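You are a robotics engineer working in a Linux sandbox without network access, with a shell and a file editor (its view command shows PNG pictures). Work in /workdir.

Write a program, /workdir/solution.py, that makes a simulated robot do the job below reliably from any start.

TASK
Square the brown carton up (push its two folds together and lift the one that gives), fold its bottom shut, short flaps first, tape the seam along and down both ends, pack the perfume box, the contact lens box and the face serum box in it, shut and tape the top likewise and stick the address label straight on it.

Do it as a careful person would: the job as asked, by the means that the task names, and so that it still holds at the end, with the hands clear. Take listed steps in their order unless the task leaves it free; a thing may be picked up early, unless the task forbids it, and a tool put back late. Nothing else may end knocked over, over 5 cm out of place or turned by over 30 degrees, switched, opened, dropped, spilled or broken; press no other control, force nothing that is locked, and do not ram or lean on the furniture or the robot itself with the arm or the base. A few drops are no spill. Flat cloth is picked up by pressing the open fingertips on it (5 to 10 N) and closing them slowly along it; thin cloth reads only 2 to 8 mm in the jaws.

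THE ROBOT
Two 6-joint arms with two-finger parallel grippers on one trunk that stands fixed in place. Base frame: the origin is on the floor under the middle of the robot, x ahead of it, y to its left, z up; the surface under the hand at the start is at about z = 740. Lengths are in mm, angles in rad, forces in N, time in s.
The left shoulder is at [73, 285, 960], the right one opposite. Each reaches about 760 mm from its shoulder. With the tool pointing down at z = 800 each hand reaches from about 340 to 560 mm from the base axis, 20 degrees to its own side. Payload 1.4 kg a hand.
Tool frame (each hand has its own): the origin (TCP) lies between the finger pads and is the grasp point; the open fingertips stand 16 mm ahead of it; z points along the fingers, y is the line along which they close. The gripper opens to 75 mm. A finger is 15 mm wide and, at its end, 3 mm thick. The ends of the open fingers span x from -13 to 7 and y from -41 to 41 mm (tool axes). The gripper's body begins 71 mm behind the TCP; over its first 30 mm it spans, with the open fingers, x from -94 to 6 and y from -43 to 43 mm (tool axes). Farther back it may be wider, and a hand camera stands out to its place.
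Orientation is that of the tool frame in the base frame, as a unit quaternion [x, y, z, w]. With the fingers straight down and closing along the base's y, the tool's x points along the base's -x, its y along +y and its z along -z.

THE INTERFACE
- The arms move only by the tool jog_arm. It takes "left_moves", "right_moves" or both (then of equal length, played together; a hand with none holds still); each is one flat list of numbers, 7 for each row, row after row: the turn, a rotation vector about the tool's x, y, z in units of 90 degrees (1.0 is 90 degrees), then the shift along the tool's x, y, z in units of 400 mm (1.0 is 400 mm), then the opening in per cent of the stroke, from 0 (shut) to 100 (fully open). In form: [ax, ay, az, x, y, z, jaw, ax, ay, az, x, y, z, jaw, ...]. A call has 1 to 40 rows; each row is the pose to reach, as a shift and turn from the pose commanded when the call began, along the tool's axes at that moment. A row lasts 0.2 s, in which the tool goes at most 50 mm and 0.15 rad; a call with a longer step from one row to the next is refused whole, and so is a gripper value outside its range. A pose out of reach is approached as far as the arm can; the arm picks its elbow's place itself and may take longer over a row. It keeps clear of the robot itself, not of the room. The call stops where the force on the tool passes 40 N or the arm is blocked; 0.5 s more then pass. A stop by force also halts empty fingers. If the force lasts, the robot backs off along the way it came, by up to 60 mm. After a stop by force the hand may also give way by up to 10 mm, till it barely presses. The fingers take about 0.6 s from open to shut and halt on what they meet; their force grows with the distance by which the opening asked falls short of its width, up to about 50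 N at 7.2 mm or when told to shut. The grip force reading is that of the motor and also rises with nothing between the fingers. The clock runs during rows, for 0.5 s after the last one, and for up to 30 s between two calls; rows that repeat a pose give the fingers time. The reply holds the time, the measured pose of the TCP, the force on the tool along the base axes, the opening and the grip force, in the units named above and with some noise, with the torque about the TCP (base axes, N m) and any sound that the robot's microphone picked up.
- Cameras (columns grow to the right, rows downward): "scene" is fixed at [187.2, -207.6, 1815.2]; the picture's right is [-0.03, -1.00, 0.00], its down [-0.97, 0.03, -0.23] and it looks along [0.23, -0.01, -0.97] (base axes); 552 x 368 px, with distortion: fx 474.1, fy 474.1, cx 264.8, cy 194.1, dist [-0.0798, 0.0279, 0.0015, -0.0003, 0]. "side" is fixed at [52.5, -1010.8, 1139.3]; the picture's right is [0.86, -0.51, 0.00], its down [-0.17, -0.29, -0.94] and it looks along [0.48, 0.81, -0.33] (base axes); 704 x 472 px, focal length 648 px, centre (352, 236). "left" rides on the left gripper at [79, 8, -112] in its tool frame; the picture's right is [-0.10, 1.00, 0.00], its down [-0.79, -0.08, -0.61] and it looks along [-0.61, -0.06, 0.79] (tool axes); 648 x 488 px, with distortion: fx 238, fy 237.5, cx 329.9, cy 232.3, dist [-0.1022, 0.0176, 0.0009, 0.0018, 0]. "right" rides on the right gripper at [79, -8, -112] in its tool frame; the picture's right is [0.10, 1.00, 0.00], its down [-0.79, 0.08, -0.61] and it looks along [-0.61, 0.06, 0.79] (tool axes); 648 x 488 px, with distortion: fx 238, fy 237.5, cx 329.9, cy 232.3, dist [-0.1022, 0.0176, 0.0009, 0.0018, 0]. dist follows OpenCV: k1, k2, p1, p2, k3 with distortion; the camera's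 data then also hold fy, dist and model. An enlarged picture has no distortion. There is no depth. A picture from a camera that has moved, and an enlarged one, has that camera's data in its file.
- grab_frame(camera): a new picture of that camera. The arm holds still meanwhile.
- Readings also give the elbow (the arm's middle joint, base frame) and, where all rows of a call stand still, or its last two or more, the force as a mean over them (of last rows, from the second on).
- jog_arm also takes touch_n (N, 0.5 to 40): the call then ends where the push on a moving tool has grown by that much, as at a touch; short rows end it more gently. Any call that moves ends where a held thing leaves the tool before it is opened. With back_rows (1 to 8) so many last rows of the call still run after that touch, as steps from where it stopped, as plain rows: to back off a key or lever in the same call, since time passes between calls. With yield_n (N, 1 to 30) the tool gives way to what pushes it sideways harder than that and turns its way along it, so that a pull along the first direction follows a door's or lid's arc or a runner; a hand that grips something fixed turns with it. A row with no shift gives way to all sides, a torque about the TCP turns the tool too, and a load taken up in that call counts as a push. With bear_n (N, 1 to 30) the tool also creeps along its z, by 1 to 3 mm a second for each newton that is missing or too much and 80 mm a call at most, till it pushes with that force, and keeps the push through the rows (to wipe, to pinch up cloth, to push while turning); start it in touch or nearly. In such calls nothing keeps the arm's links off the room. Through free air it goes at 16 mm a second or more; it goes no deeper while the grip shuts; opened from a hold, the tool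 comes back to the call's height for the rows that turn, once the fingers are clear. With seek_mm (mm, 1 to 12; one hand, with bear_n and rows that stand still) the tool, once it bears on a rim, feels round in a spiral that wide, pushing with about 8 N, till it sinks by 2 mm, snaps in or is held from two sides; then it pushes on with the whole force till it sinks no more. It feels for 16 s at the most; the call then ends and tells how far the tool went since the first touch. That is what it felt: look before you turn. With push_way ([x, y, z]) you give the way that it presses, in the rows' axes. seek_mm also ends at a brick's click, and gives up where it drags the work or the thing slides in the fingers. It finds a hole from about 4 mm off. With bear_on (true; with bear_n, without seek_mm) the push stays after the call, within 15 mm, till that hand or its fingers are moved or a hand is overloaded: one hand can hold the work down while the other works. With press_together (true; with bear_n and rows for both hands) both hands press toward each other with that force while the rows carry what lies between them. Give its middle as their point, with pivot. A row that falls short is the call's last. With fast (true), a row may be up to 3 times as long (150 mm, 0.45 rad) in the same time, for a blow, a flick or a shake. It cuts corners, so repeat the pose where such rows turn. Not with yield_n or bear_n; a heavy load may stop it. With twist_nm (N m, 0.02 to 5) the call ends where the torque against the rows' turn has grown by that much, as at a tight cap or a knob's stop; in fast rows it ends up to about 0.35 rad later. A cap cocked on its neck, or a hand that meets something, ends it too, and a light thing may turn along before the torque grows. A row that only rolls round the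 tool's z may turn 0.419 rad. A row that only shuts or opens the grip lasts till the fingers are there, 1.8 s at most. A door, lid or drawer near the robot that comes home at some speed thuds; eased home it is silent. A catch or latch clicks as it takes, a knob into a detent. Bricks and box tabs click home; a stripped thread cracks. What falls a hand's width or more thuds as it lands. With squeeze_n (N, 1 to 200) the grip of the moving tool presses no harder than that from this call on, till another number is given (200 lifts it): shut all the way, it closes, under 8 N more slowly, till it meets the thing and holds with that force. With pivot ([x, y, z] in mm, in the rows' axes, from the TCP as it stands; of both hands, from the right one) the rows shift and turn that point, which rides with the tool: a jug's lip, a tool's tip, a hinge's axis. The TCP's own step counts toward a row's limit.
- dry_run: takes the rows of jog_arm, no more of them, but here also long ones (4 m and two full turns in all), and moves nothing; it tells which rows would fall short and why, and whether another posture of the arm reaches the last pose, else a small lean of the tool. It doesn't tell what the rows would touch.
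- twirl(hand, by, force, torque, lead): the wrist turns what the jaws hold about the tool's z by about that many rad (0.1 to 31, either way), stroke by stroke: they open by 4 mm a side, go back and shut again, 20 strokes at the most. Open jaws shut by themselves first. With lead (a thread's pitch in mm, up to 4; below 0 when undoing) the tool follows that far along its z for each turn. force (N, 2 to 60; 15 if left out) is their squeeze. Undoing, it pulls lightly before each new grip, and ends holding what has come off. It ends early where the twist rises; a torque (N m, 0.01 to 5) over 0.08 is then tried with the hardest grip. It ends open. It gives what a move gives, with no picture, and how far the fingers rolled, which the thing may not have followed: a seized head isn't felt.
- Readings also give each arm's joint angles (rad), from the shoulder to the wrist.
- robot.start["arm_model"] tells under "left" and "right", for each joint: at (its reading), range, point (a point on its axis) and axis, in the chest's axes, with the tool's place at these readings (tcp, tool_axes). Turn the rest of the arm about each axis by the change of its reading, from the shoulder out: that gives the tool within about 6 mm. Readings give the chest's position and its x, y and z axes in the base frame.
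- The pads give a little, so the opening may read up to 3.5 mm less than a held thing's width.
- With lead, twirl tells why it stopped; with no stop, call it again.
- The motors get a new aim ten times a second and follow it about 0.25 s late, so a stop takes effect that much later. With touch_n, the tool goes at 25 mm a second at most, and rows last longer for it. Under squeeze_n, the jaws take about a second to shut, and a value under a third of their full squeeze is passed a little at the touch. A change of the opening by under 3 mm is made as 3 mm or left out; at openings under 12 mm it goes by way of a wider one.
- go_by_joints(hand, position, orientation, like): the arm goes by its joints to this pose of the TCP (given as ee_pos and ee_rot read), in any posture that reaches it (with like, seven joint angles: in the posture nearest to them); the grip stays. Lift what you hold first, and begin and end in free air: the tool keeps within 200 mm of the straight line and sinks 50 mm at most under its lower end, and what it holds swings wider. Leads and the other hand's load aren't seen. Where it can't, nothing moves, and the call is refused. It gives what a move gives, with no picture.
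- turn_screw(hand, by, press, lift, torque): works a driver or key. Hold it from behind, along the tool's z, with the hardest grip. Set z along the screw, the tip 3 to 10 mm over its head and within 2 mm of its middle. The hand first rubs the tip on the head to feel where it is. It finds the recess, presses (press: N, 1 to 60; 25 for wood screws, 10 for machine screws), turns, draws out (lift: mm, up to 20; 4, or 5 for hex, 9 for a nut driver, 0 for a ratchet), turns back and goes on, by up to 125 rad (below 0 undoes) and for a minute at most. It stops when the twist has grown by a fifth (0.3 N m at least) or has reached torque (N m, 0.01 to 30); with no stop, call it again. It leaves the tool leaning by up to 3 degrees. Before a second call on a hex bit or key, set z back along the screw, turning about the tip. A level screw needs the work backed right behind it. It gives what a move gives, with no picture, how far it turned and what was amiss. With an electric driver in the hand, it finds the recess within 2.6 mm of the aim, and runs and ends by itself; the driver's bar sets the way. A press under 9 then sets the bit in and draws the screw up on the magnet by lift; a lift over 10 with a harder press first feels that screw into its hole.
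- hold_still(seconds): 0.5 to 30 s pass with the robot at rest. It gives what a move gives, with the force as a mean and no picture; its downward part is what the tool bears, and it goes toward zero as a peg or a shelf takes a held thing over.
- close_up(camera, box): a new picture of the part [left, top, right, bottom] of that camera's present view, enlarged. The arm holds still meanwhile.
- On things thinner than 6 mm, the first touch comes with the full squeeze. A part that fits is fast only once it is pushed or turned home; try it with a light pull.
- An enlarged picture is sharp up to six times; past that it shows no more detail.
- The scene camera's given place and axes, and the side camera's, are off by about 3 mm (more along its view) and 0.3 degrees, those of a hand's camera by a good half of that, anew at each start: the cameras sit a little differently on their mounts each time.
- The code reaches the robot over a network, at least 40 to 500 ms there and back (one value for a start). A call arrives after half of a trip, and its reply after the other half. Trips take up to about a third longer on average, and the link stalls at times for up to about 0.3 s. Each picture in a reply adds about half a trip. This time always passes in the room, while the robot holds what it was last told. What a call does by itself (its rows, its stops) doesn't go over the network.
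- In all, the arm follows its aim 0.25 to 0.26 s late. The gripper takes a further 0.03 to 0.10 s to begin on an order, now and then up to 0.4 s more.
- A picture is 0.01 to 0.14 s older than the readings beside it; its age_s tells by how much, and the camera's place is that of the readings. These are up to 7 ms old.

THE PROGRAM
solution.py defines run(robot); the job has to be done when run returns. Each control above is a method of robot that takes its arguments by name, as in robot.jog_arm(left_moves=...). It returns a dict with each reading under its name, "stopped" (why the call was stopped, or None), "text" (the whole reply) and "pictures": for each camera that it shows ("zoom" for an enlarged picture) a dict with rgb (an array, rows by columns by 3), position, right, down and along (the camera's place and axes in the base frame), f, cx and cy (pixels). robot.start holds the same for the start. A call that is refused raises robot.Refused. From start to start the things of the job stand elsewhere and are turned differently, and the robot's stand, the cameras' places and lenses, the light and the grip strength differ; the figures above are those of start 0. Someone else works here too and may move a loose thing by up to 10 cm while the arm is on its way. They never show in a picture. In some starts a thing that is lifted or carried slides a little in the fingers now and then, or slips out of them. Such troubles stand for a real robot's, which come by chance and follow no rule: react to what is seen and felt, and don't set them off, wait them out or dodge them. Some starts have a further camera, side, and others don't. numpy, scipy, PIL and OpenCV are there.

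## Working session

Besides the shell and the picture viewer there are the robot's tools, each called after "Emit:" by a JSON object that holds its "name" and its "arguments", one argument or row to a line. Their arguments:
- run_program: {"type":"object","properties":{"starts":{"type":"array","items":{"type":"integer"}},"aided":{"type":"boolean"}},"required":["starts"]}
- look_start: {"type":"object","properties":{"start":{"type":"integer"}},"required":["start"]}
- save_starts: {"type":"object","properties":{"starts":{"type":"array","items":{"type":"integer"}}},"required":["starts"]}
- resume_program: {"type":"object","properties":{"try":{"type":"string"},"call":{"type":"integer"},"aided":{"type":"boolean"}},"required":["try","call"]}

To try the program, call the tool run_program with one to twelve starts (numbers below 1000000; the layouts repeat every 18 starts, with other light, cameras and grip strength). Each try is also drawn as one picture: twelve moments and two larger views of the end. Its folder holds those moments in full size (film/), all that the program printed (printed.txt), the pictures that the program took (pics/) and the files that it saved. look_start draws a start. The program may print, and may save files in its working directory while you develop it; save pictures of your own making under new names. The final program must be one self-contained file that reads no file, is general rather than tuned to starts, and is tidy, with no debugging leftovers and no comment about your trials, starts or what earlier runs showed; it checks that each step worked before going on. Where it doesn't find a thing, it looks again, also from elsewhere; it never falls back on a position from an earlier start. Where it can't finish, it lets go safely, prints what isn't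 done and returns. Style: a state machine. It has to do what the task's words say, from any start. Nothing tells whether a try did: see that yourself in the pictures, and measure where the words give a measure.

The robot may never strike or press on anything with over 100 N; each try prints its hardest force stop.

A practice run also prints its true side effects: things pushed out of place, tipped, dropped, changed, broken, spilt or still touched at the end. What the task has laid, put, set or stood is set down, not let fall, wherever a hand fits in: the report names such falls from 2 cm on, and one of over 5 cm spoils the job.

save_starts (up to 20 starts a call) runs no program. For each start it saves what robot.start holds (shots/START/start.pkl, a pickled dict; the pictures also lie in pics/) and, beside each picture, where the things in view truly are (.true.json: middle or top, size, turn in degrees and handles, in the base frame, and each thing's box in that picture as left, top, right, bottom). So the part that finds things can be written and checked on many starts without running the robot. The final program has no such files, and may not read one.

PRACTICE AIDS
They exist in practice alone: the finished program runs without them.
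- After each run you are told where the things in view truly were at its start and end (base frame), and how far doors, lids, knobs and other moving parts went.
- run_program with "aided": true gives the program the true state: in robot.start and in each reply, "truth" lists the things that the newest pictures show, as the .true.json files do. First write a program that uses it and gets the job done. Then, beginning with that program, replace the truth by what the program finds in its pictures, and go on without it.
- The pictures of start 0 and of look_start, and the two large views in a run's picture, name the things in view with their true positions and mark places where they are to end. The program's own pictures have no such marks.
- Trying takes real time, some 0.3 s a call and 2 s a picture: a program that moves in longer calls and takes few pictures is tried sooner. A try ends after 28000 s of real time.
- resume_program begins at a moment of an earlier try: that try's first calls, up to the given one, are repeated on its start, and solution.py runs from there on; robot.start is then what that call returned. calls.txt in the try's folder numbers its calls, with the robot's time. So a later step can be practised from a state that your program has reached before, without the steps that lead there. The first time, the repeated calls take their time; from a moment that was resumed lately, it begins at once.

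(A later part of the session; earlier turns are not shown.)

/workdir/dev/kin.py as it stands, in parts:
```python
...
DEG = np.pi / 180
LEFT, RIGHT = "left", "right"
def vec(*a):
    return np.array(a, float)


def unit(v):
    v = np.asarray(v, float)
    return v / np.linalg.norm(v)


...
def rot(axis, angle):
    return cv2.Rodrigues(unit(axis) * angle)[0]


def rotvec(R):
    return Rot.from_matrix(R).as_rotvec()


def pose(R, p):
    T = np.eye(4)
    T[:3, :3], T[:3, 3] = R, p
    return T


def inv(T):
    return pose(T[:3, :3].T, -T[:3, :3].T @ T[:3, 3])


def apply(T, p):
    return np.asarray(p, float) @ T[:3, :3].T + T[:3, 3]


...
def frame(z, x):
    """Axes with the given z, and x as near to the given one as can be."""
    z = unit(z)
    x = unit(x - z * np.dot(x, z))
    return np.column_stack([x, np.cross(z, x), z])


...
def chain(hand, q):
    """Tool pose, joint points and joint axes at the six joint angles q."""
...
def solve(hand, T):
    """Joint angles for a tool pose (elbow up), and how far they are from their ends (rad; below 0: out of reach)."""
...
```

Emit:
{"name": "run_program", "arguments": {
  "starts": [7]
}}

```text
start 7: the program ran to its end; ended at 78 s after 65 calls; force stops 0; side effects: none; picture: runs/004_start7/film.png
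truly, at the start (base frame, mm): brown carton middle [400.0, -65.0, 742.0], turned -90.0 degrees; perfume box middle [387.0, 112.0, 758.0], turned 179.0 degrees; brown carton inside top [355.0, -65.0, 818.0], turned -90.0 degrees; contact lens box middle [488.0, 273.0, 753.0], turned 177.0 degrees; face serum box middle [404.0, 296.0, 757.0], turned -89.0 degrees; address label middle [498.0, 150.0, 815.0], turned -90.0 degrees; brown carton left bottom flap middle [315.0, -35.0, 748.0], turned to 0.0 degrees (shut 90.0, open 0.0); label feeder middle [531.0, 150.0, 777.0], turned -90.0 degrees; brown carton front bottom flap middle [311.0, -65.0, 742.0], turned to 0.0 degrees (shut 90.0, open 0.0); brown carton left wall middle [400.0, -35.0, 748.0], turned to 2.0 degrees (shut 90.0, open 0.0); brown carton back bottom flap middle [311.0, -215.0, 751.0], turned to 0.0 degrees (shut 90.0, open 0.0); brown carton right bottom flap middle [315.0, -245.0, 744.0], turned to -0.0 degrees (shut 90.0, open 0.0); brown carton back wall middle [400.0, -215.0, 751.0], turned to 178.0 degrees (shut 90.0, open 0.0); brown carton left top flap middle [485.0, -35.0, 748.0], turned to 0.0 degrees (shut 90.0, open 0.0); brown carton front top flap middle [489.0, -65.0, 742.0], turned to 0.0 degrees (shut 90.0, open 0.0); brown carton right wall middle [400.0, -245.0, 744.0], turned to 2.0 degrees (shut 90.0, open 0.0)
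truly, at the end (base frame, mm): perfume box middle [387.0, 112.0, 758.0], turned 179.0 degrees; brown carton inside top [355.0, -65.0, 818.0], turned -90.0 degrees; contact lens box middle [488.0, 273.0, 753.0], turned 177.0 degrees; face serum box middle [404.0, 296.0, 757.0], turned -89.0 degrees; address label middle [498.0, 150.0, 815.0], turned -90.0 degrees; brown carton left wall middle [400.0, -35.0, 748.0], turned to 2.0 degrees (shut 90.0, open 0.0); brown carton left bottom flap middle [315.0, -35.0, 748.0], turned to 0.0 degrees (shut 90.0, open 0.0); brown carton front bottom flap middle [311.0, -65.0, 742.0], turned to 0.0 degrees (shut 90.0, open 0.0); brown carton left top flap middle [485.0, -35.0, 748.0], turned to 0.0 degrees (shut 90.0, open 0.0); brown carton front top flap middle [489.0, -65.0, 742.0], turned to 0.0 degrees (shut 90.0, open 0.0); label feeder middle [531.0, 150.0, 777.0], turned -90.0 degrees; brown carton right wall middle [400.0, -245.0, 744.0], turned to 2.0 degrees (shut 90.0, open 0.0); brown carton back wall middle [400.0, -215.0, 751.0], turned to 178.0 degrees (shut 90.0, open 0.0); brown carton back bottom flap middle [311.0, -215.0, 751.0], turned to 0.0 degrees (shut 90.0, open 0.0); brown carton right bottom flap middle [315.0, -245.0, 744.0], turned to -0.0 degrees (shut 90.0, open 0.0); brown carton right top flap middle [485.0, -245.0, 744.0], turned to -0.0 degrees (shut 90.0, open 0.0)
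truly, parts that move: brown carton left bottom flap turns from 90 (shut) to 0 (open) degrees: 0 at the start, 0 to 0 on the way, 0 at the end; brown carton front bottom flap turns from 90 (shut) to 0 (open) degrees: 0 at the start, 0 to 0 on the way, 0 at the end; brown carton left wall turns from 90 (shut) to 0 (open) degrees: 2 at the start, 2 to 2 on the way, 2 at the end; brown carton back bottom flap turns from 90 (shut) to 0 (open) degrees: 0 at the start, 0 to 0 on the way, 0 at the end; brown carton right bottom flap turns from 90 (shut) to 0 (open) degrees: -0 at the start, -0 to -0 on the way, -0 at the end; brown carton back wall turns from 90 (shut) to 0 (open) degrees: 178 at the start, 178 to 178 on the way, 178 at the end; brown carton left top flap turns from 90 (shut) to 0 (open) degrees: 0 at the start, 0 to 0 on the way, 0 at the end; brown carton front top flap turns from 90 (shut) to 0 (open) degrees: 0 at the start, 0 to 0 on the way, 0 at the end
-0.8] gap 75.0 0.1 
10 t=40.9 r p [ 396.8 -301.1  999.3] dp [-3.2 -1.1 -0.7] dr [-0.2 -1.1 -0.2] F [-2.7  0.7 -2.8] gap 75.0 0.0 
10h t=42.0 r p [ 396.9 -301.3  999.4] dp [-3.1 -1.3 -0.6] dr [-0.2 -1.3 -0.2] F [-2.5  0.2 -2. ] gap 75.0 0.0 
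0 t=43.6 l p [401.3   0.2 899.8] dp [ 1.3  0.2 -0.2] dr [-0.3 -0.3 -0.5] F [-7.7  6.8 -2. ] gap 75.0 0.0 
0h t=44.8 l p [401.   -1.  900.3] dp [ 1.  -1.   0.3] dr [-0.3 -0.3 -0.5] F [-8.3  6.1 -2.3] gap 75.0 0.0 
1 t=46.7 l p [381.  -19.9 822.4] dp [1.  0.1 2.4] dr [0.1 0.2 0.3] F [-0.5 -0.2  3.1] gap 75.0 0.0 
1h t=47.9 l p [380.8 -19.9 822.4] dp [0.8 0.1 2.4] dr [0.1 0.2 0.3] F [-0.   0.4  1.6] gap 75.0 0.0 
2 t=50.1 l p [380.3 -48.8 880.1] dp [0.3 1.2 0.1] dr [ 0.1 -0.2  0.4] F [-6.8  7.  -1.4] gap 75.0 0.0 
2h t=51.3 l p [381.1 -49.6 881. ] dp [1.1 0.4 1. ] dr [-0.2 -0.4  0.3] F [-4.6  5.2 -0.9] gap 75.0 0.1 
3 t=55.3 l p [329.5  -0.7 878.9] dp [-0.5 -0.7 -1.1] dr [-0.2  0.1 -0.3] F [ 4.4 -4.5  0.4] gap 75.0 0.0 
3h t=56.5 l p [329.4  -0.6 878.9] dp [-0.6 -0.6 -1.1] dr [-0.2  0.1 -0.3] F [ 3.8 -4.3 -0.1] gap 75.0 0.1 
4 t=58.4 l p [378.7 -49.7 899.7] dp [-1.3  0.3 -0.3] dr [-0.2  0.2  0.2] F [-2.4  4.8 -0.6] gap 75.0 0.1 
4h t=59.5 l p [378.8 -49.9 899.8] dp [-1.2  0.1 -0.2] dr [-0.2  0.2  0.2] F [-3.5  5.3 -0.5] gap 75.0 0.0 
REACH left -0.11449757904771074
5 t=61.8 l p [347.  -14.1 896.1] dp [ 17.  -14.1  -3.9] dr [-2.4 -9.6  0.5] F [-9.   6.3 -2.9] gap 75.0 0.0 
5h t=63.0 l p [347.1 -14.2 896.1] dp [ 17.1 -14.2  -3.9] dr [-2.4 -9.6  0.5] F [-8.2  6.2 -2.8] gap 75.0 0.0 
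REACH left -0.48837278603211115
6 t=64.2 l p [350.2 -15.9 894.9] dp [-29.8 -15.9  -5.1] dr [-25.3  10.8  11. ] F [-8.3  7.9 -3.3] gap 75.0 0.1 
6h t=65.3 l p [350.2 -16.  895. ] dp [-29.8 -16.   -5. ] dr [-25.3  10.8  11. ] F [-8.2  7.1 -3.2] gap 75.0 0.0 
REACH left -0.35670724215785404
7 t=67.9 l p [305.5   9.1 897.7] dp [-44.5 -10.9  -2.3] dr [-21.7  13.   11.4] F [ 6.2 -2.  -0.5] gap 75.0 0.0 
7h t=69.0 l p [305.5   9.2 897.6] dp [-44.5 -10.8  -2.4] dr [-21.6  13.   11.4] F [ 4.5 -2.2 -1.1] gap 75.0 0.0 
8 t=72.1 l p [348.8 -47.6 837.5] dp [-51.2 -27.6   7.5] dr [-22.4  13.7  11.7] F [-0.2  0.5  3.7] gap 75.0 0.1 
8h t=73.3 l p [348.6 -47.6 837.4] dp [-51.4 -27.6   7.4] dr [-22.3  13.8  11.7] F [0.2 0.4 2.4] gap 75.0 0.1 
9 t=76.6 l p [358.2  -1.3 893.2] dp [-41.8  -1.3  -6.8] dr [-22.1  12.8  11.2] F [-8.   4.1 -0.1] gap 75.0 0.1 
9h t=77.7 l p [358.4  -1.4 893.3] dp [-41.6  -1.4  -6.7] dr [-22.   12.7  11.2] F [-5.5  2.5 -0.3] gap 75.0 0.1
```

```bash
cd /workdir/runs/004_start7; grep -v "h t=" printed.txt | head -28 | cut -c1-170; python3 -c "
import pickle,cv2,numpy as np
d=pickle.load(open('data.pkl','rb'))
im=[cv2.resize(x['pic']['rgb'][:,:,::-1],(324,244),interpolation=cv2.INTER_AREA) for x in d[1:21]]
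cv2.imwrite('/tmp/a.png',np.vstack([np.hstack(im[i:i+5]) for i in range(0,20,5)]))
"
```

```text
start t=0.0 l p [351.7 183.3 955.4] dp [0. 0. 0.] dr [0. 0. 0.] F [ 0.2  0.1 -0.7] gap 75.0 0.1 
start t=0.0 r p [268.8 -55.1 999.3] dp [0. 0. 0.] dr [0. 0. 0.] F [-1.3 -0.7  0.6] gap 75.0 0.0 
goj t=1.3 l p [351.2 300.1 998.5] dp [ 1.2  0.1 -1.5] dr [ 0.3 -0.1 -0.1] F [ 0.4 -1.5 -3.1] gap 75.0 0.1 
e: [0.4, -0.7, 0.7]
right_torque: [0.01, 0.02, 0.0]
right_finger_gap: 75.0
right_grasp_force: 0.0
right_joint angles: [0.771, 0.309, 0.0, 1.389, 1.438, 1.576, 0.768]
right_elbow: [132.0, -229.9, 1212.0]
chest position: [0.1, 0.0, 959.9]
chest axes: [[1.0, 0.0, 0.0], [0.0, 1.0, 0.0], [0.0, 0.0, 1.0]]
0 t=2.5 r p [ 401.  -199.8  901.2] dp [1.  0.2 1.2] dr [-0.3 -0.3 -0.1] F [-0.9  0.1  2. ] gap 75.0 0.0 
1 t=5.7 r p [ 399.8 -199.9  821.4] dp [-0.2  0.1  1.4] dr [ 0.   0.  -0.3] F [ 2.6 -0.2  1.8] gap 75.0 0.2 
2 t=9.0 r p [449.5 -99.6 880.3] dp [-0.5  0.4  0.3] dr [ 0.2 -0.  -0.4] F [-7.9 -6.2 -0.4] gap 75.0 0.1 
3 t=14.7 r p [ 328.8 -249.7  879. ] dp [-1.2  0.3 -1. ] dr [-0.1  0.3  0.2] F [ 5.9  2.2 -0.5] gap 75.0 0.1 
4 t=18.2 r p [ 378.5 -149.6  900.1] dp [-1.5  0.4  0.1] dr [ 0.2  0.2 -0.3] F [-4.  -2.6 -0.3] gap 75.0 0.1 
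REACH right -0.028454040054448182
5 t=21.7 r p [ 380.3 -150.5  900.1] dp [ 0.3 -0.5  0.1] dr [-0.2 -1.9 -0.2] F [-9.1 -2.3 -0.5] gap 75.0 0.1 
6 t=24.8 r p [ 379.7 -150.8  898.8] dp [-0.3 -0.8 -1.2] dr [-0.4 -1.  -0.3] F [ 5.8  1.4 -0.2] gap 75.0 0.1 
7 t=28.5 r p [ 379.9 -149.7  900.2] dp [-0.1  0.3  0.2] dr [ 0.7 -1.4  0.2] F [-5.1 -5.1 -0.6] gap 75.0 0.0 
8 t=33.3 r p [ 401.3 -250.9  829.6] dp [ 1.3 -0.9 -0.4] dr [-0.5 -1.3 -0.4] F [-5.   1.9  1.4] gap 75.0 0.0 
9 t=37.8 r p [ 399.1 -199.6  900.6] dp [-0.9  0.4  0.6] dr [ 0.3 -1.3  0.5] F [-6.8 -2.1  0.1] gap 75.0 0.1 
10 t=40.9 r p [ 396.8 -301.1  999.3] dp [-3.2 -1.1 -0.7] dr [-0.2 -1.1 -0.2] F [-2.7  0.7 -2.8] gap 75.0 0.0 
0 t=43.6 l p [401.3   0.2 899.8] dp [ 1.3  0.2 -0.2] dr [-0.3 -0.3 -0.5] F [-7.7  6.8 -2. ] gap 75.0 0.0 
1 t=46.7 l p [381.  -19.9 822.4] dp [1.  0.1 2.4] dr [0.1 0.2 0.3] F [-0.5 -0.2  3.1] gap 75.0 0.0 
2 t=50.1 l p [380.3 -48.8 880.1] dp [0.3 1.2 0.1] dr [ 0.1 -0.2  0.4] F [-6.8  7.  -1.4] gap 75.0 0.0 
3 t=55.3 l p [329.5  -0.7 878.9] dp [-0.5 -0.7 -1.1] dr [-0.2  0.1 -0.3] F [ 4.4 -4.5  0.4] gap 75.0 0.0 
4 t=58.4 l p [378.7 -49.7 899.7] dp [-1.3  0.3 -0.3] dr [-0.2  0.2  0.2] F [-2.4  4.8 -0.6] gap 75.0 0.1 
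```

View /tmp/a.png

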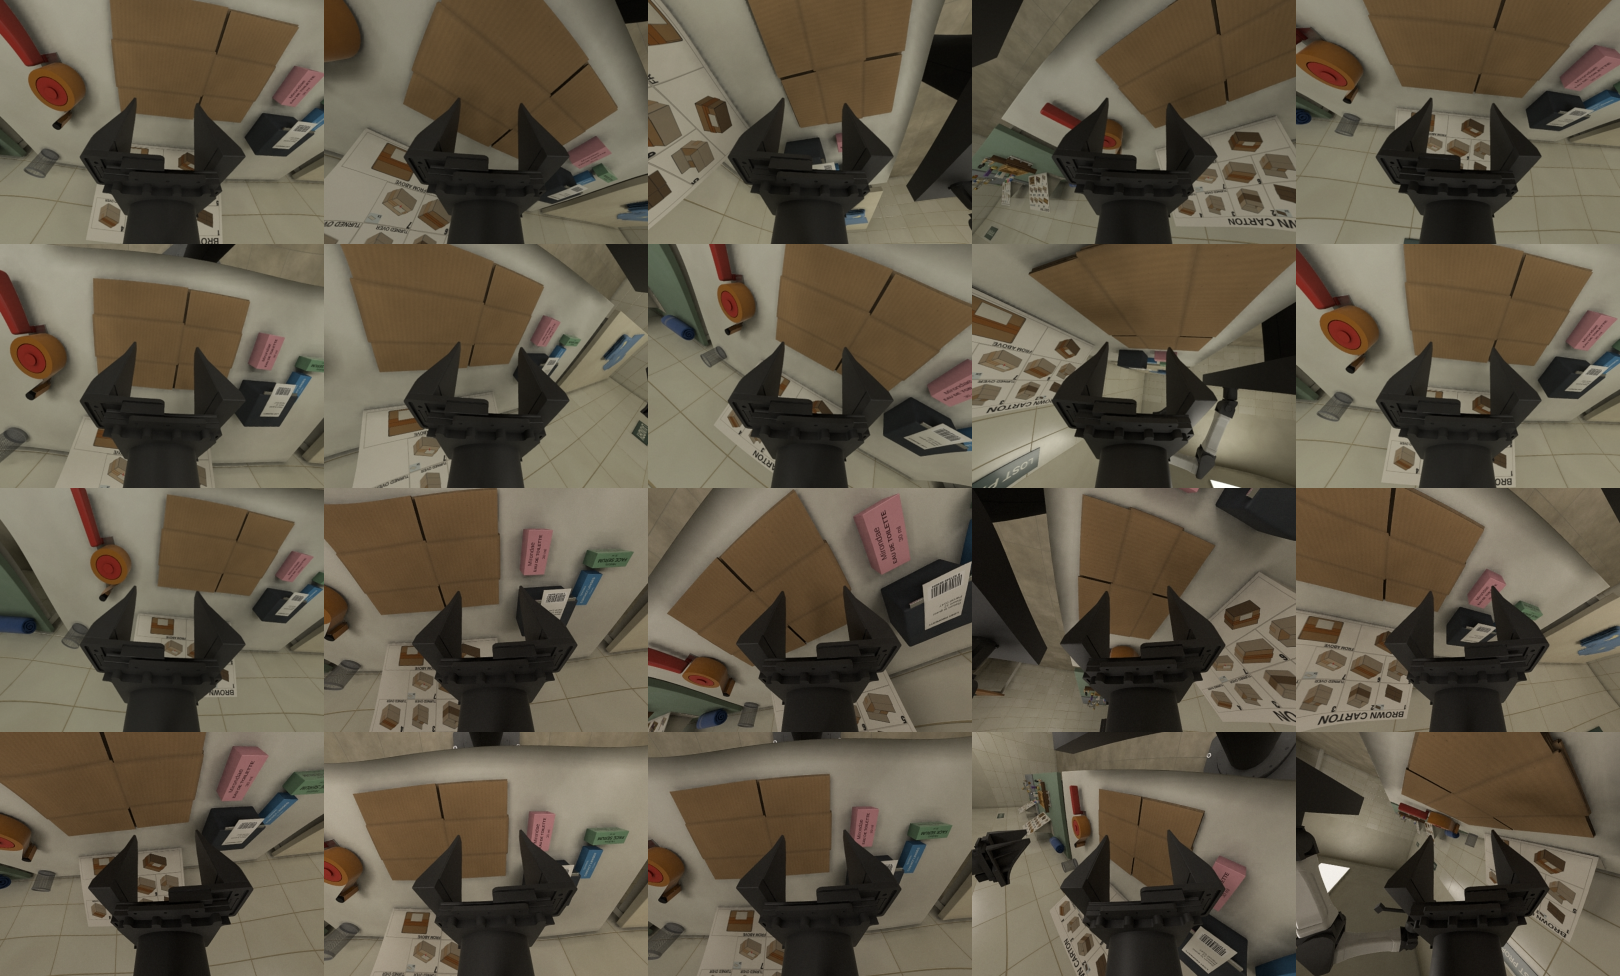

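```bash
cd /workdir && cat > dev/cam.py <<'EOF'

# ---------------------------------------------------------------- pictures


class View:
    """A picture with its camera."""

    def __init__(self, data, T=None):
        self.rgb = np.ascontiguousarray(data["rgb"])
        self.f = vec(data["f"], data.get("fy", data["f"]))
        self.c = vec(data["cx"], data["cy"]) - 0.5
        self.dist = np.zeros(5) if data.get("dist") is None else np.array(data["dist"], float)
        self.T = pose(frame(data["along"], np.array(data["right"])), data["position"]) if T is None else T
        self.size = self.rgb.shape[1::-1]

    def project(self, points, T=None):
        T = self.T if T is None else T
        p = (np.asarray(points, float) - T[:3, 3]) @ T[:3, :3]
        depth = np.maximum(p[..., 2], 1.0)
        x, y = np.clip(p[..., 0] / depth, -4, 4), np.clip(p[..., 1] / depth, -4, 4)
        k1, k2, p1, p2, k3 = self.dist
        r2 = x * x + y * y
        k = 1 + r2 * (k1 + r2 * (k2 + r2 * k3))
        u = x * k + 2 * p1 * x * y + p2 * (r2 + 2 * x * x)
        v = y * k + p1 * (r2 + 2 * y * y) + 2 * p2 * x * y
        return np.stack([u, v], -1) * self.f + self.c

    def rays(self, pixels):
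        K = np.array([[self.f[0], 0, self.c[0]], [0, self.f[1], self.c[1]], [0, 0, 1]])
        px = np.asarray(pixels, float).reshape(-1, 1, 2)
        xy = cv2.undistortPointsIter(px, K, self.dist, None, None, (cv2.TERM_CRITERIA_COUNT, 30, 0))[:, 0]
        return np.column_stack([xy, np.ones(len(xy))]) @ self.T[:3, :3].T

    def on_level(self, pixels, z):
        d = self.rays(pixels)
        return self.T[:3, 3] + d * ((z - self.T[2, 3]) / d[:, 2])[:, None]

    def inside(self, px, margin=0):
        return np.all((px >= margin) & (px <= np.array(self.size) - 1 - margin), -1)

    def sample(self, image, points):
        px = self.project(points).astype(np.float32)
        return cv2.remap(image, px[..., 0], px[..., 1], cv2.INTER_LINEAR)


def grid(origin, du, dv, nu, nv):
    """Points of a plane as rows and columns."""
    return origin + np.arange(nu)[None, :, None] * du + np.arange(nv)[:, None, None] * dv
EOF
cat > dev/off.py <<'EOF'
import sys,pickle,json,glob,os
exec(open('/workdir/dev/kin.py').read()); exec(open('/workdir/dev/cam.py').read())
np.set_printoptions(precision=1,suppress=True,linewidth=200)
from PIL import Image
def loadpic(path):
    d=json.load(open(path.replace('.png','.json')));d['rgb']=np.array(Image.open(path).convert('RGB'));return d
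def truth(i):
    T={}
    for f in glob.glob(f'/workdir/shots/{i}/pics/*.true.json'):
        for t in json.load(open(f))['things']: T[t['name']]=t
    return T
def save(name,rgb): cv2.imwrite(name,np.ascontiguousarray(rgb[:,:,::-1]))
def tile(ims,n,size=None):
    if size: ims=[cv2.resize(i,size,interpolation=cv2.INTER_AREA) for i in ims]
    ims=list(ims)+[np.zeros_like(ims[0])]*(-len(ims)%n)
    return np.vstack([np.hstack(ims[i:i+n]) for i in range(0,len(ims),n)])
EOF
cat > /tmp/t.py <<'EOF'
exec(open('/workdir/dev/off.py').read())
v=View(loadpic('/workdir/runs/002_start3/pics/007_zoom.png'))
a=-63*DEG;u=vec(np.cos(a),np.sin(a),0);w=np.cross(Z,u)
im=v.sample(v.rgb,grid(vec(489,-87,752)-120*u+140*w,u/3,-w/3,1170,840))
for k in range(-100,280,50):
    cv2.line(im,((k+120)*3,0),((k+120)*3,15),(255,0,0));cv2.putText(im,str(k),((k+120)*3,25),0,.5,(255,0,0))
for k in range(-125,140,25):
    cv2.line(im,(0,(140-k)*3),(15,(140-k)*3),(255,0,0));cv2.putText(im,str(k),(15,(140-k)*3),0,.5,(255,0,0))
save('/tmp/a.png',im)
EOF
python3 /tmp/t.py
```

```text
(no output)
```

View /tmp/a.png

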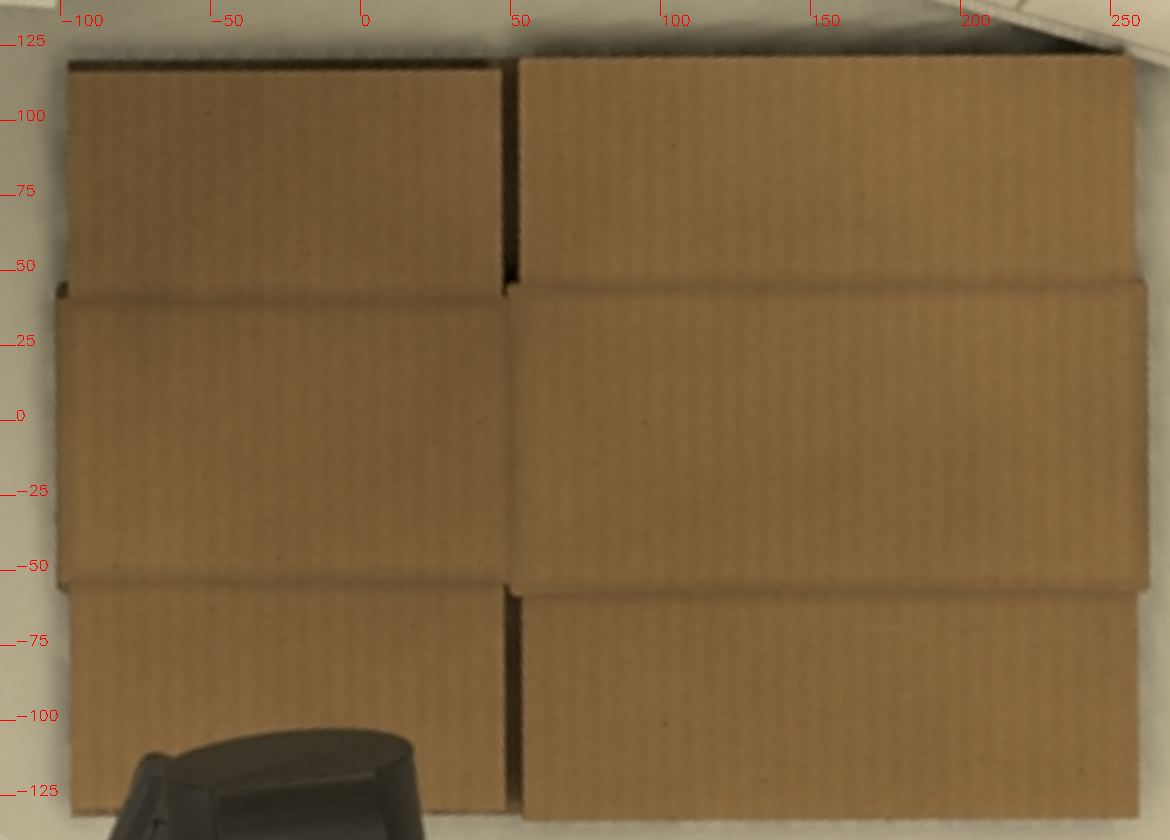

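```bash
cd /workdir && cat > /tmp/fit.py <<'EOF'
exec(open('/workdir/dev/off.py').read())
from scipy.ndimage import map_coordinates
def h(u): return 4.6+(u+105)*np.tan(2*DEG)+0.6 if u<45 else 12.4
def flat_edges():
    E=[]
    def poly(P,zs):
        pass
    # outline counter-clockwise (inside on the left)
    a=[(-102,-123.5),(42,-123.5),(42,-50)],[(48,-52),(48,-127.3),(253.5,-127.3),(253.5,-53)],[(256.5,-50),(256.5,50)],[(253.5,53),(253.5,127.3),(48,127.3),(48,52)],[(42,50),(42,123.5),(-102,123.5),(-102,52)],[(-106,45),(-106,-45)],[(-102,-52),(-102,-123.5)]
    P=[];N=[]
    for l in a:
        for p,q in zip(l[:-1],l[1:]):
            p=np.array(p,float);q=np.array(q,float);n=int(np.linalg.norm(q-p)/5);d=unit(q-p)
            for s in (np.arange(n)+.5)/n:
                x=p+s*(q-p);P.append([x[0],x[1],(7.2+(x[0]+102)*0.035) if x[0]<45 else 12.5]);N.append([d[1],-d[0],0])
    return np.array(P),np.array(N)
def fit(v,C,dbg=None):
    P,N=flat_edges();P=apply(C,P);N=N@C[:3,:3].T
    im=v.rgb.astype(np.float32)
    f=cv2.GaussianBlur(im[...,0]-1.2*im[...,2],(0,0),0.8);g=im.mean(2)
    T=v.T.copy()
    for rng in (30,20,10,5,3,3):
        px=v.project(P,T);tn=v.project(P+np.cross(Z,N),T)-px;n=v.project(P+N,T)-px
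        tn/=np.linalg.norm(tn,axis=1)[:,None];n-=tn*(n*tn).sum(1)[:,None];n/=np.linalg.norm(n,axis=1)[:,None]
        s=np.arange(-rng-3,rng+3.01,0.25)
        S=px[:,None]+s[None,:,None]*n[:,None]
        F=map_coordinates(f,[S[...,1],S[...,0]],order=1,mode='nearest')
        D=F[:,:-8]-F[:,8:]
        k=D[:,8:-8].argmax(1)+8;sc=D[np.arange(len(k)),k];o=s[k+4]
        q=px+n*o[:,None]
        ok=v.inside(q,4)&(sc>12)
        hand=(q[:,1]>185)&(abs(q[:,0]-330)<65+(q[:,1]-185)*1.0)
        out=map_coordinates(g,(q+6*n).T[::-1],order=1,mode='nearest')
        ok&=~(hand&(out<70))
        def res(x): return ((v.project(P[ok],T@pose(cv2.Rodrigues(x[:3])[0],x[3:]))-q[ok])*n[ok]).sum(1)
        r=least_squares(res,np.zeros(6),loss='cauchy',f_scale=max(.4,rng/6),x_scale=[.01]*3+[2]*3)
        T=T@pose(cv2.Rodrigues(r.x[:3])[0],r.x[3:])
    if dbg is not None:
        d=v.rgb.copy()
        for p in v.project(P)[::2]: cv2.circle(d,tuple(np.round(p).astype(int)),1,(255,0,0),-1)
        for p in v.project(P,T)[ok]: cv2.circle(d,tuple(np.round(p).astype(int)),1,(0,255,0),-1)
        dbg.append(d)
    return T,np.median(abs(r.fun)),ok.sum()
if __name__=='__main__':
    d=pickle.load(open('/workdir/runs/004_start7/data.pkl','rb'))
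    C=pose(rot(Z,-90*DEG),(400,-65,740));dbg=[];out=[]
    for x in d[1:]:
        v=View(x['pic']);T,e,n=fit(v,C,dbg)
        M=x['meas'];Mt=T@inv(v.T)@M
        _,P,A=chain(x['hand'],x['q'])
        dr=rotvec(Mt[:3,:3]@M[:3,:3].T)
        J=np.vstack([np.cross(A,M[:3,3]-P).T,A.T*200])
        dq=np.linalg.solve(J,np.r_[Mt[:3,3]-M[:3,3],dr*200])
        print(x['hand'][0],'dp',Mt[:3,3]-M[:3,3],'dr',dr/DEG,'tool',M[:3,:3].T@dr/DEG,'dq',dq/DEG,'q',x['q']/DEG//1,round(e,2),n)
        out.append((x['hand'],x['q'],M,Mt,e,n))
    pickle.dump(out,open('/tmp/out.pkl','wb'))
    save('/tmp/a.png',tile(dbg[:6],3,(486,366)))
EOF
python3 /tmp/fit.py
```

```text
r dp [ 1.5 -4.9  1.1] dr [-0.7  0.1  1.2] tool [ 0.7  0.1 -1.2] dq [-0.4  0.3 -0.7  0.6  0.6 -1.5] q [14. 29. 85. 64. 90. 14.] 0.44 175
r dp [ 1.3 -3.1  2.2] dr [-1.3 -0.1  0.9] tool [ 1.2  0.5 -0.9] dq [ 0.1  0.1 -0.6  0.8  1.2 -0.7] q [ 17.  35.  95.  49.  90. -12.] 0.25 157
r dp [4.  0.6 0.7] dr [-1.5 -0.1  1.6] tool [ 0.6  1.4 -1.6] dq [ 0.4  1.9 -3.3  2.1  1.4 -1.2] q [ 30.  48.  57.  73.  89. -39.] 0.25 134
r dp [-3.2 -0.   2.5] dr [-1.   0.4  1.4] tool [ 0.8 -0.3 -1.6] dq [ 0.7 -0.4 -0.2  1.   0.9 -0.8] q [  8.   5. 121.  46.  97.  47.] 0.18 138
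r dp [-2.7 -3.2  0.4] dr [-1.6 -0.2  1.1] tool [ 0.9 -0.2 -1.7] dq [ 0.4 -0.5  0.4  0.4  1.1 -1.3] q [ 27.   8. 114.  34. 101.  25.] 0.24 151
r dp [2.8 1.2 1.6] dr [-1.3 -0.1  1.4] tool [ 1.7 -0.1 -0.9] dq [ 0.7  1.4 -2.8  1.8  1.4 -0.3] q [19. 46. 63. 87. 83. 19.] 0.27 184
r dp [-1.  -1.5 -0.5] dr [-1.4 -0.6  1.1] tool [ 1.4  0.2 -1.2] dq [ 0.5 -0.2 -0.1  0.3  1.4 -0.7] q [13. 26. 93. 57. 65.  4.] 0.29 182
r dp [3.9 4.7 3.4] dr [-2.   0.7  0.6] tool [ 1.8  0.7 -1. ] dq [ 0.8  2.9 -4.8  3.8  1.2  0.5] q [ 33.  36.  77.  74. 113.  24.] 0.27 167
r dp [ 0.7  0.6 -0.1] dr [-1.  -0.9  0.9] tool [ 0.2  0.6 -1.5] dq [ 0.5 -0.3  0.2 -0.3  0.8 -0.9] q [ -6.  17. 127.  20.  47. -71.] 0.01 151
r dp [ 1.5 -5.2  0.5] dr [-0.4  0.1  1.2] tool [ 0.4  0.1 -1.2] dq [-0.5  0.3 -0.5  0.5  0.3 -1.7] q [14. 27. 87. 63. 90. 14.] 0.43 172
r dp [-2.5 -1.1  3.4] dr [-0.8 -0.   1.4] tool [ 0.8 -0.  -1.4] dq [ 0.3 -0.5 -0.   0.5  0.8 -1. ] q [-1. 23. 71. 83. 90.  0.] 0.25 228
l dp [ 2.3 10.1 -0.5] dr [3.3 1.7 2.9] tool [-3.3  1.7 -2.9] dq [-0.8  3.8 -6.6  6.2  1.6  2.1] q [37. 55. 41. 82. 89. 37.] 0.24 189
l dp [ 6.4 13.6 -0.5] dr [3.5 1.8 2.6] tool [-2.1  3.3 -2.6] dq [-1.5  3.7 -6.4  6.4  1.3  1.1] q [43. 59. 52. 68. 89. 13.] 0.23 184
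l dp [ 6.9 17.9 -2.3] dr [3.6 2.6 3. ] tool [ 0.6  4.3 -3.2] dq [-1.9  3.5 -5.7  6.6  0.7  1. ] q [ 48.  50.  54.  65.  86. -22.] 0.24 190
l dp [11.1 10.1 -3.1] dr [3.6 2.  3. ] tool [-4.6  0.  -2.2] dq [-1.7  3.9 -5.5  5.7  1.1  1.2] q [46. 31. 85. 59. 99. 75.] 0.22 130
l dp [ 5.  13.4 -4.8] dr [2.7 1.4 3.1] tool [-3.8  1.4 -1.7] dq [-1.2  1.9 -2.5  4.1  1.2  1.7] q [ 50.  37.  72.  53. 108.  47.] 0.23 138
l dp [ 8.3 11.8 -1.2] dr [3.4 1.7 2.2] tool [-3.   1.6 -2.8] dq [-1.5  3.9 -6.4  5.9  1.4  0.9] q [40. 52. 50. 83. 81. 40.] 0.28 208
l dp [10.3 13.3 -1.4] dr [3.3 1.7 2.4] tool [-2.9  1.7 -2.9] dq [-1.8  4.1 -6.6  5.9  1.3  0.7] q [41. 53. 48. 83. 83. 40.] 0.26 203
l dp [ 9.8  5.3 -4.4] dr [3.6 5.  1.3] tool [-3.3  1.9 -5.1] dq [-1.3  3.9 -5.9  8.3  0.8 -0.3] q [ 28.  21. 114.  24.  44.  40.] 0.29 156
l dp [ 10.   15.4 -15. ] dr [2.3 5.1 1.7] tool [-1.1  3.5 -4.5] dq [-3.   1.9 -2.4  5.5 -1.9  0.6] q [ 39.  26. 131. -36.  60.   7.] 0.25 167
l dp [ 7.   9.7 -3. ] dr [3.4 3.5 2.1] tool [-3.2  1.7 -3.9] dq [-1.4  3.6 -5.3  6.2  1.   0.8] q [31. 38. 78. 59. 64. 44.] 0.26 204/tmp/fit.py:24: RuntimeWarning: invalid value encountered in divide
  tn/=np.linalg.norm(tn,axis=1)[:,None];n-=tn*(n*tn).sum(1)[:,None];n/=np.linalg.norm(n,axis=1)[:,None]
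```

View /tmp/a.png

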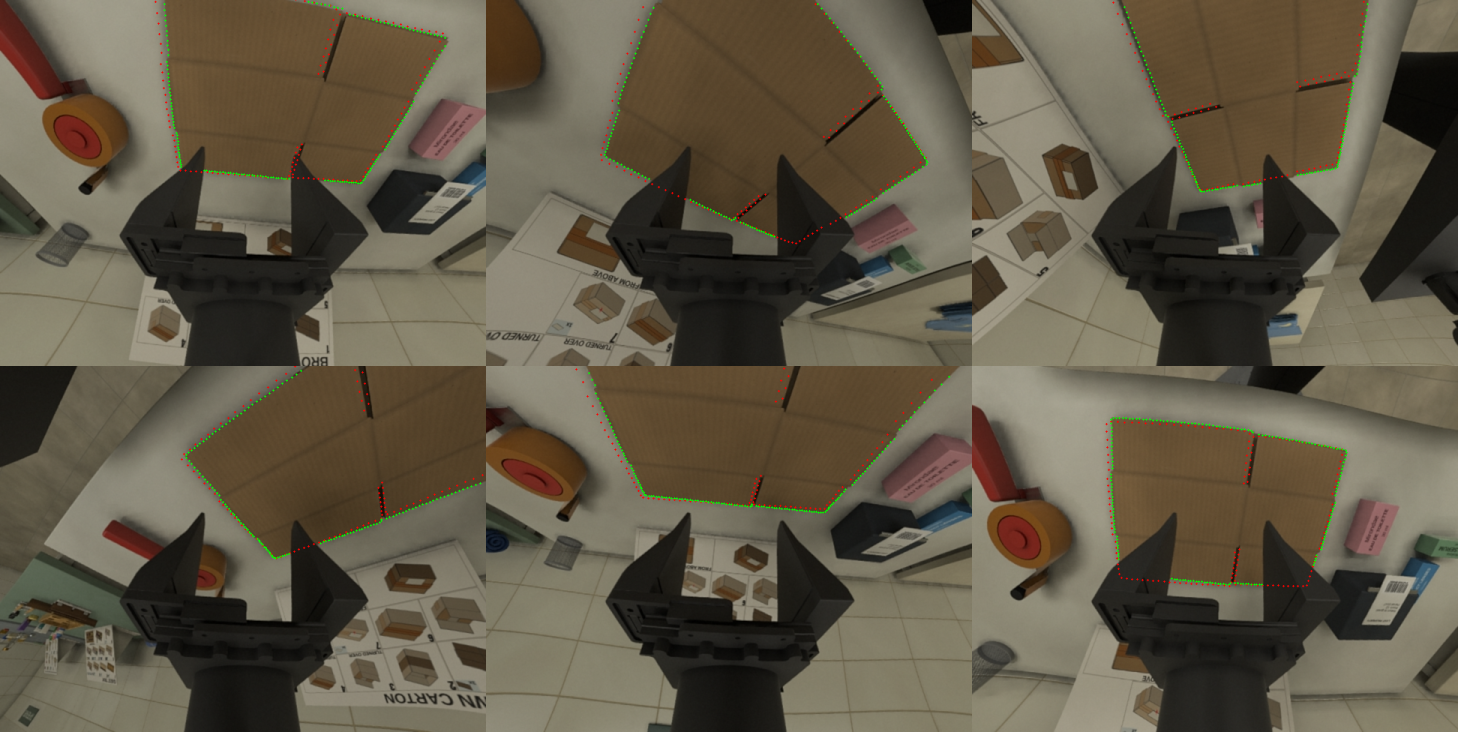

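```bash
cd /workdir && cat > /tmp/fit2.py <<'EOF'
exec(open('/workdir/dev/off.py').read())
np.set_printoptions(precision=2)
out=pickle.load(open('/tmp/out.pkl','rb'))
def tau(h,q):
    T,P,A=chain(h,q)
    com=[(P[1]+P[2])/2,(P[2]+P[3])/2,P[4],P[4]+T[:3,2]*60];m=[1.4,1.0,.8,.7];first=[1,2,3,5]
    return np.array([sum(A[j]@np.cross(c-P[j],[0,0,-9.8*mm])/1000 for c,mm,f in zip(com,m,first) if f>=j) for j in range(6)])
for h in (RIGHT,LEFT):
  D=[o for o in out if o[0]==h and o[4]>0.05]
  for name,mask in (('off',[0]),('off+sag',[0,1]),('off+tcp',[0,2]),('off+base',[0,3]),('off+sag+base',[0,1,3]),('off+sag+tcp',[0,1,2])):
    def res(x):
        x=x.reshape(4,6)*np.isin(np.arange(4),mask)[:,None];r=[]
        for _,q,M,Mt,e,n in D:
            T=chain(h,q+x[0]*DEG+x[1]*DEG*tau(h,q))[0]@pose(cv2.Rodrigues(x[2,3:]*DEG*0.1)[0],x[2,:3]);T[:3,3]+=x[3,:3]
            r.append(np.r_[T[:3,3]-Mt[:3,3],rotvec(T[:3,:3]@Mt[:3,:3].T)/DEG*3])
        return np.r_[np.ravel(r),x.ravel()*0.1]
    r=least_squares(res,np.zeros(24),loss='soft_l1')
    R=r.fun[:-24].reshape(-1,6)
    print(h,name,'rms',np.sqrt((R**2).mean(0))/[1,1,1,3,3,3],r.x.reshape(4,6)[mask].tolist().__repr__()[:0],*r.x.reshape(4,6)[mask])
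    if name=='off+sag': print(R/[1,1,1,3,3,3])
EOF
python3 /tmp/fit2.py
```

```text
right off rms [2.5  2.95 1.02 0.46 0.25 0.32]  [ 0.24  0.28 -0.7   0.78  1.03 -1.05]
right off+sag rms [1.98 2.53 0.95 0.54 0.36 0.31]  [ 0.29 -0.   -2.66  0.81  1.   -0.98] [-0.    0.03  0.4   1.1   1.32  0.  ]
[[-1.01  3.49  0.88 -0.5  -0.13  0.17]
 [ 0.41  1.74 -0.28  0.2   0.09  0.31]
 [-3.79 -1.24  0.5   0.42 -0.06 -0.25]
 [ 3.33 -1.88  0.07 -0.02 -0.1  -0.34]
 [ 0.25  0.4   0.31 -0.09  0.76 -0.25]
 [-0.99 -2.35 -1.23  0.68 -0.27  0.19]
 [ 1.28 -0.81  0.23  0.17  0.31  0.12]
 [-2.43 -5.09 -1.23  1.2  -0.52  0.72]
 [-1.35  3.33  1.29 -0.67 -0.09  0.01]
 [ 1.44 -0.59 -1.75 -0.14  0.47 -0.12]]
right off+tcp rms [2.03 2.5  1.05 0.46 0.28 0.31]  [ 0.46  0.74  0.03 -0.57  0.84 -0.82] [ 0.81 -2.65 -6.5   2.37  1.55  0.11]
right off+base rms [1.72 2.82 1.05 0.51 0.21 0.31]  [-0.71 -0.18  0.92 -0.38  1.03 -1.95] [1.12 7.33 3.9  0.   0.   0.  ]
right off+sag+base rms [1.03 2.58 0.84 0.55 0.24 0.3 ]  [-0.71 -1.17 -1.33 -0.22  1.05 -1.96] [-0.    0.09  0.48  0.78  1.36 -0.  ] [1.54 7.8  2.96 0.   0.   0.  ]
right off+sag+tcp rms [1.73 2.31 0.87 0.48 0.37 0.32]  [ 0.51  0.75 -1.82 -0.32  0.96 -0.77] [-0.   -0.01  0.32  0.49 -1.82 -0.  ] [ 1.35 -2.26 -4.88  0.86  2.89  0.09]
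left off rms [3.7  3.84 1.5  0.29 0.78 0.71]  [-1.31  2.48 -3.52  4.56  1.23  1.53]
left off+sag rms [2.6  3.13 1.56 0.54 0.39 0.67]  [-1.38  4.16 -4.09  4.78  1.21  1.43] [ 0.   -0.13 -0.    1.43 -0.98  0.  ]
[[ 0.65  5.09 -1.11 -0.38  0.17 -0.16]
 [-2.01  1.02 -0.8  -0.32 -0.32  0.27]
 [-2.64 -2.44  0.24 -0.07 -0.77 -0.17]
 [-3.27  0.36  1.09 -0.17 -0.52 -0.33]
 [ 1.73  1.08  0.35  0.67  0.27 -0.09]
 [-3.41 -0.11  0.52 -0.26 -0.06  0.41]
 [-5.5  -0.8  -0.55 -0.01 -0.    0.27]
 [ 0.46  0.09 -0.99 -0.47 -0.43  1.34]
 [ 0.57 -7.92 -4.37  1.34  0.01  1.3 ]
 [ 0.06  0.23  0.66 -0.39 -0.49  0.71]]
left off+tcp rms [2.52 2.91 1.4  0.32 0.78 0.68]  [-1.38  2.93 -2.78  3.36  1.4   1.42] [ 0.39 -0.13 -7.49  0.55  2.46 -0.13]
left off+base rms [2.28 2.83 0.93 0.35 0.36 0.41]  [ 0.39  0.3  -0.31  3.78  1.2   3.03] [18.44  4.2  -2.52  0.    0.    0.  ]
left off+sag+base rms [2.12 2.61 0.6  0.26 0.32 0.44]  [-0.02  2.37 -2.23  3.52  1.2   2.61] [ 0.   -0.09  0.18  0.76 -0.36 -0.  ] [13.31  4.36  1.64  0.    0.    0.  ]
left off+sag+tcp rms [1.85 2.56 0.73 0.62 0.48 0.5 ]  [-1.31  4.85 -5.33  3.33  1.35  1.45] [ 0.   -0.18  0.45  0.96 -3.68  0.  ] [-0.36  0.54 -6.03 -2.95  4.34 -0.19]
```

```bash
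cd /workdir && cat > /tmp/t.py <<'EOF'
exec(open('/workdir/dev/off.py').read())
ims=[]
for i in range(18):
    s=pickle.load(open(f'/workdir/shots/{i}/start.pkl','rb'))
    v=View(s['pictures']['scene'])
    k=2.4
    im=v.sample(v.rgb,grid(vec(850,450,745),-Y*k,-X*k,530,320))
    for y in range(-800,500,100):
        c=int((450-y)/k);im[::4,c]=(255,0,0) if y==0 else (0,0,255)
    for x in range(100,850,100):
        c=int((850-x)/k);im[c,::4]=(255,0,0) if x==400 else (0,0,255)
    cv2.putText(im,str(i),(5,25),0,1,(255,255,0),2)
    ims.append(im)
save('/tmp/a.png',tile(ims,3))
EOF
python3 /tmp/t.py
```

```text
(no output)
```

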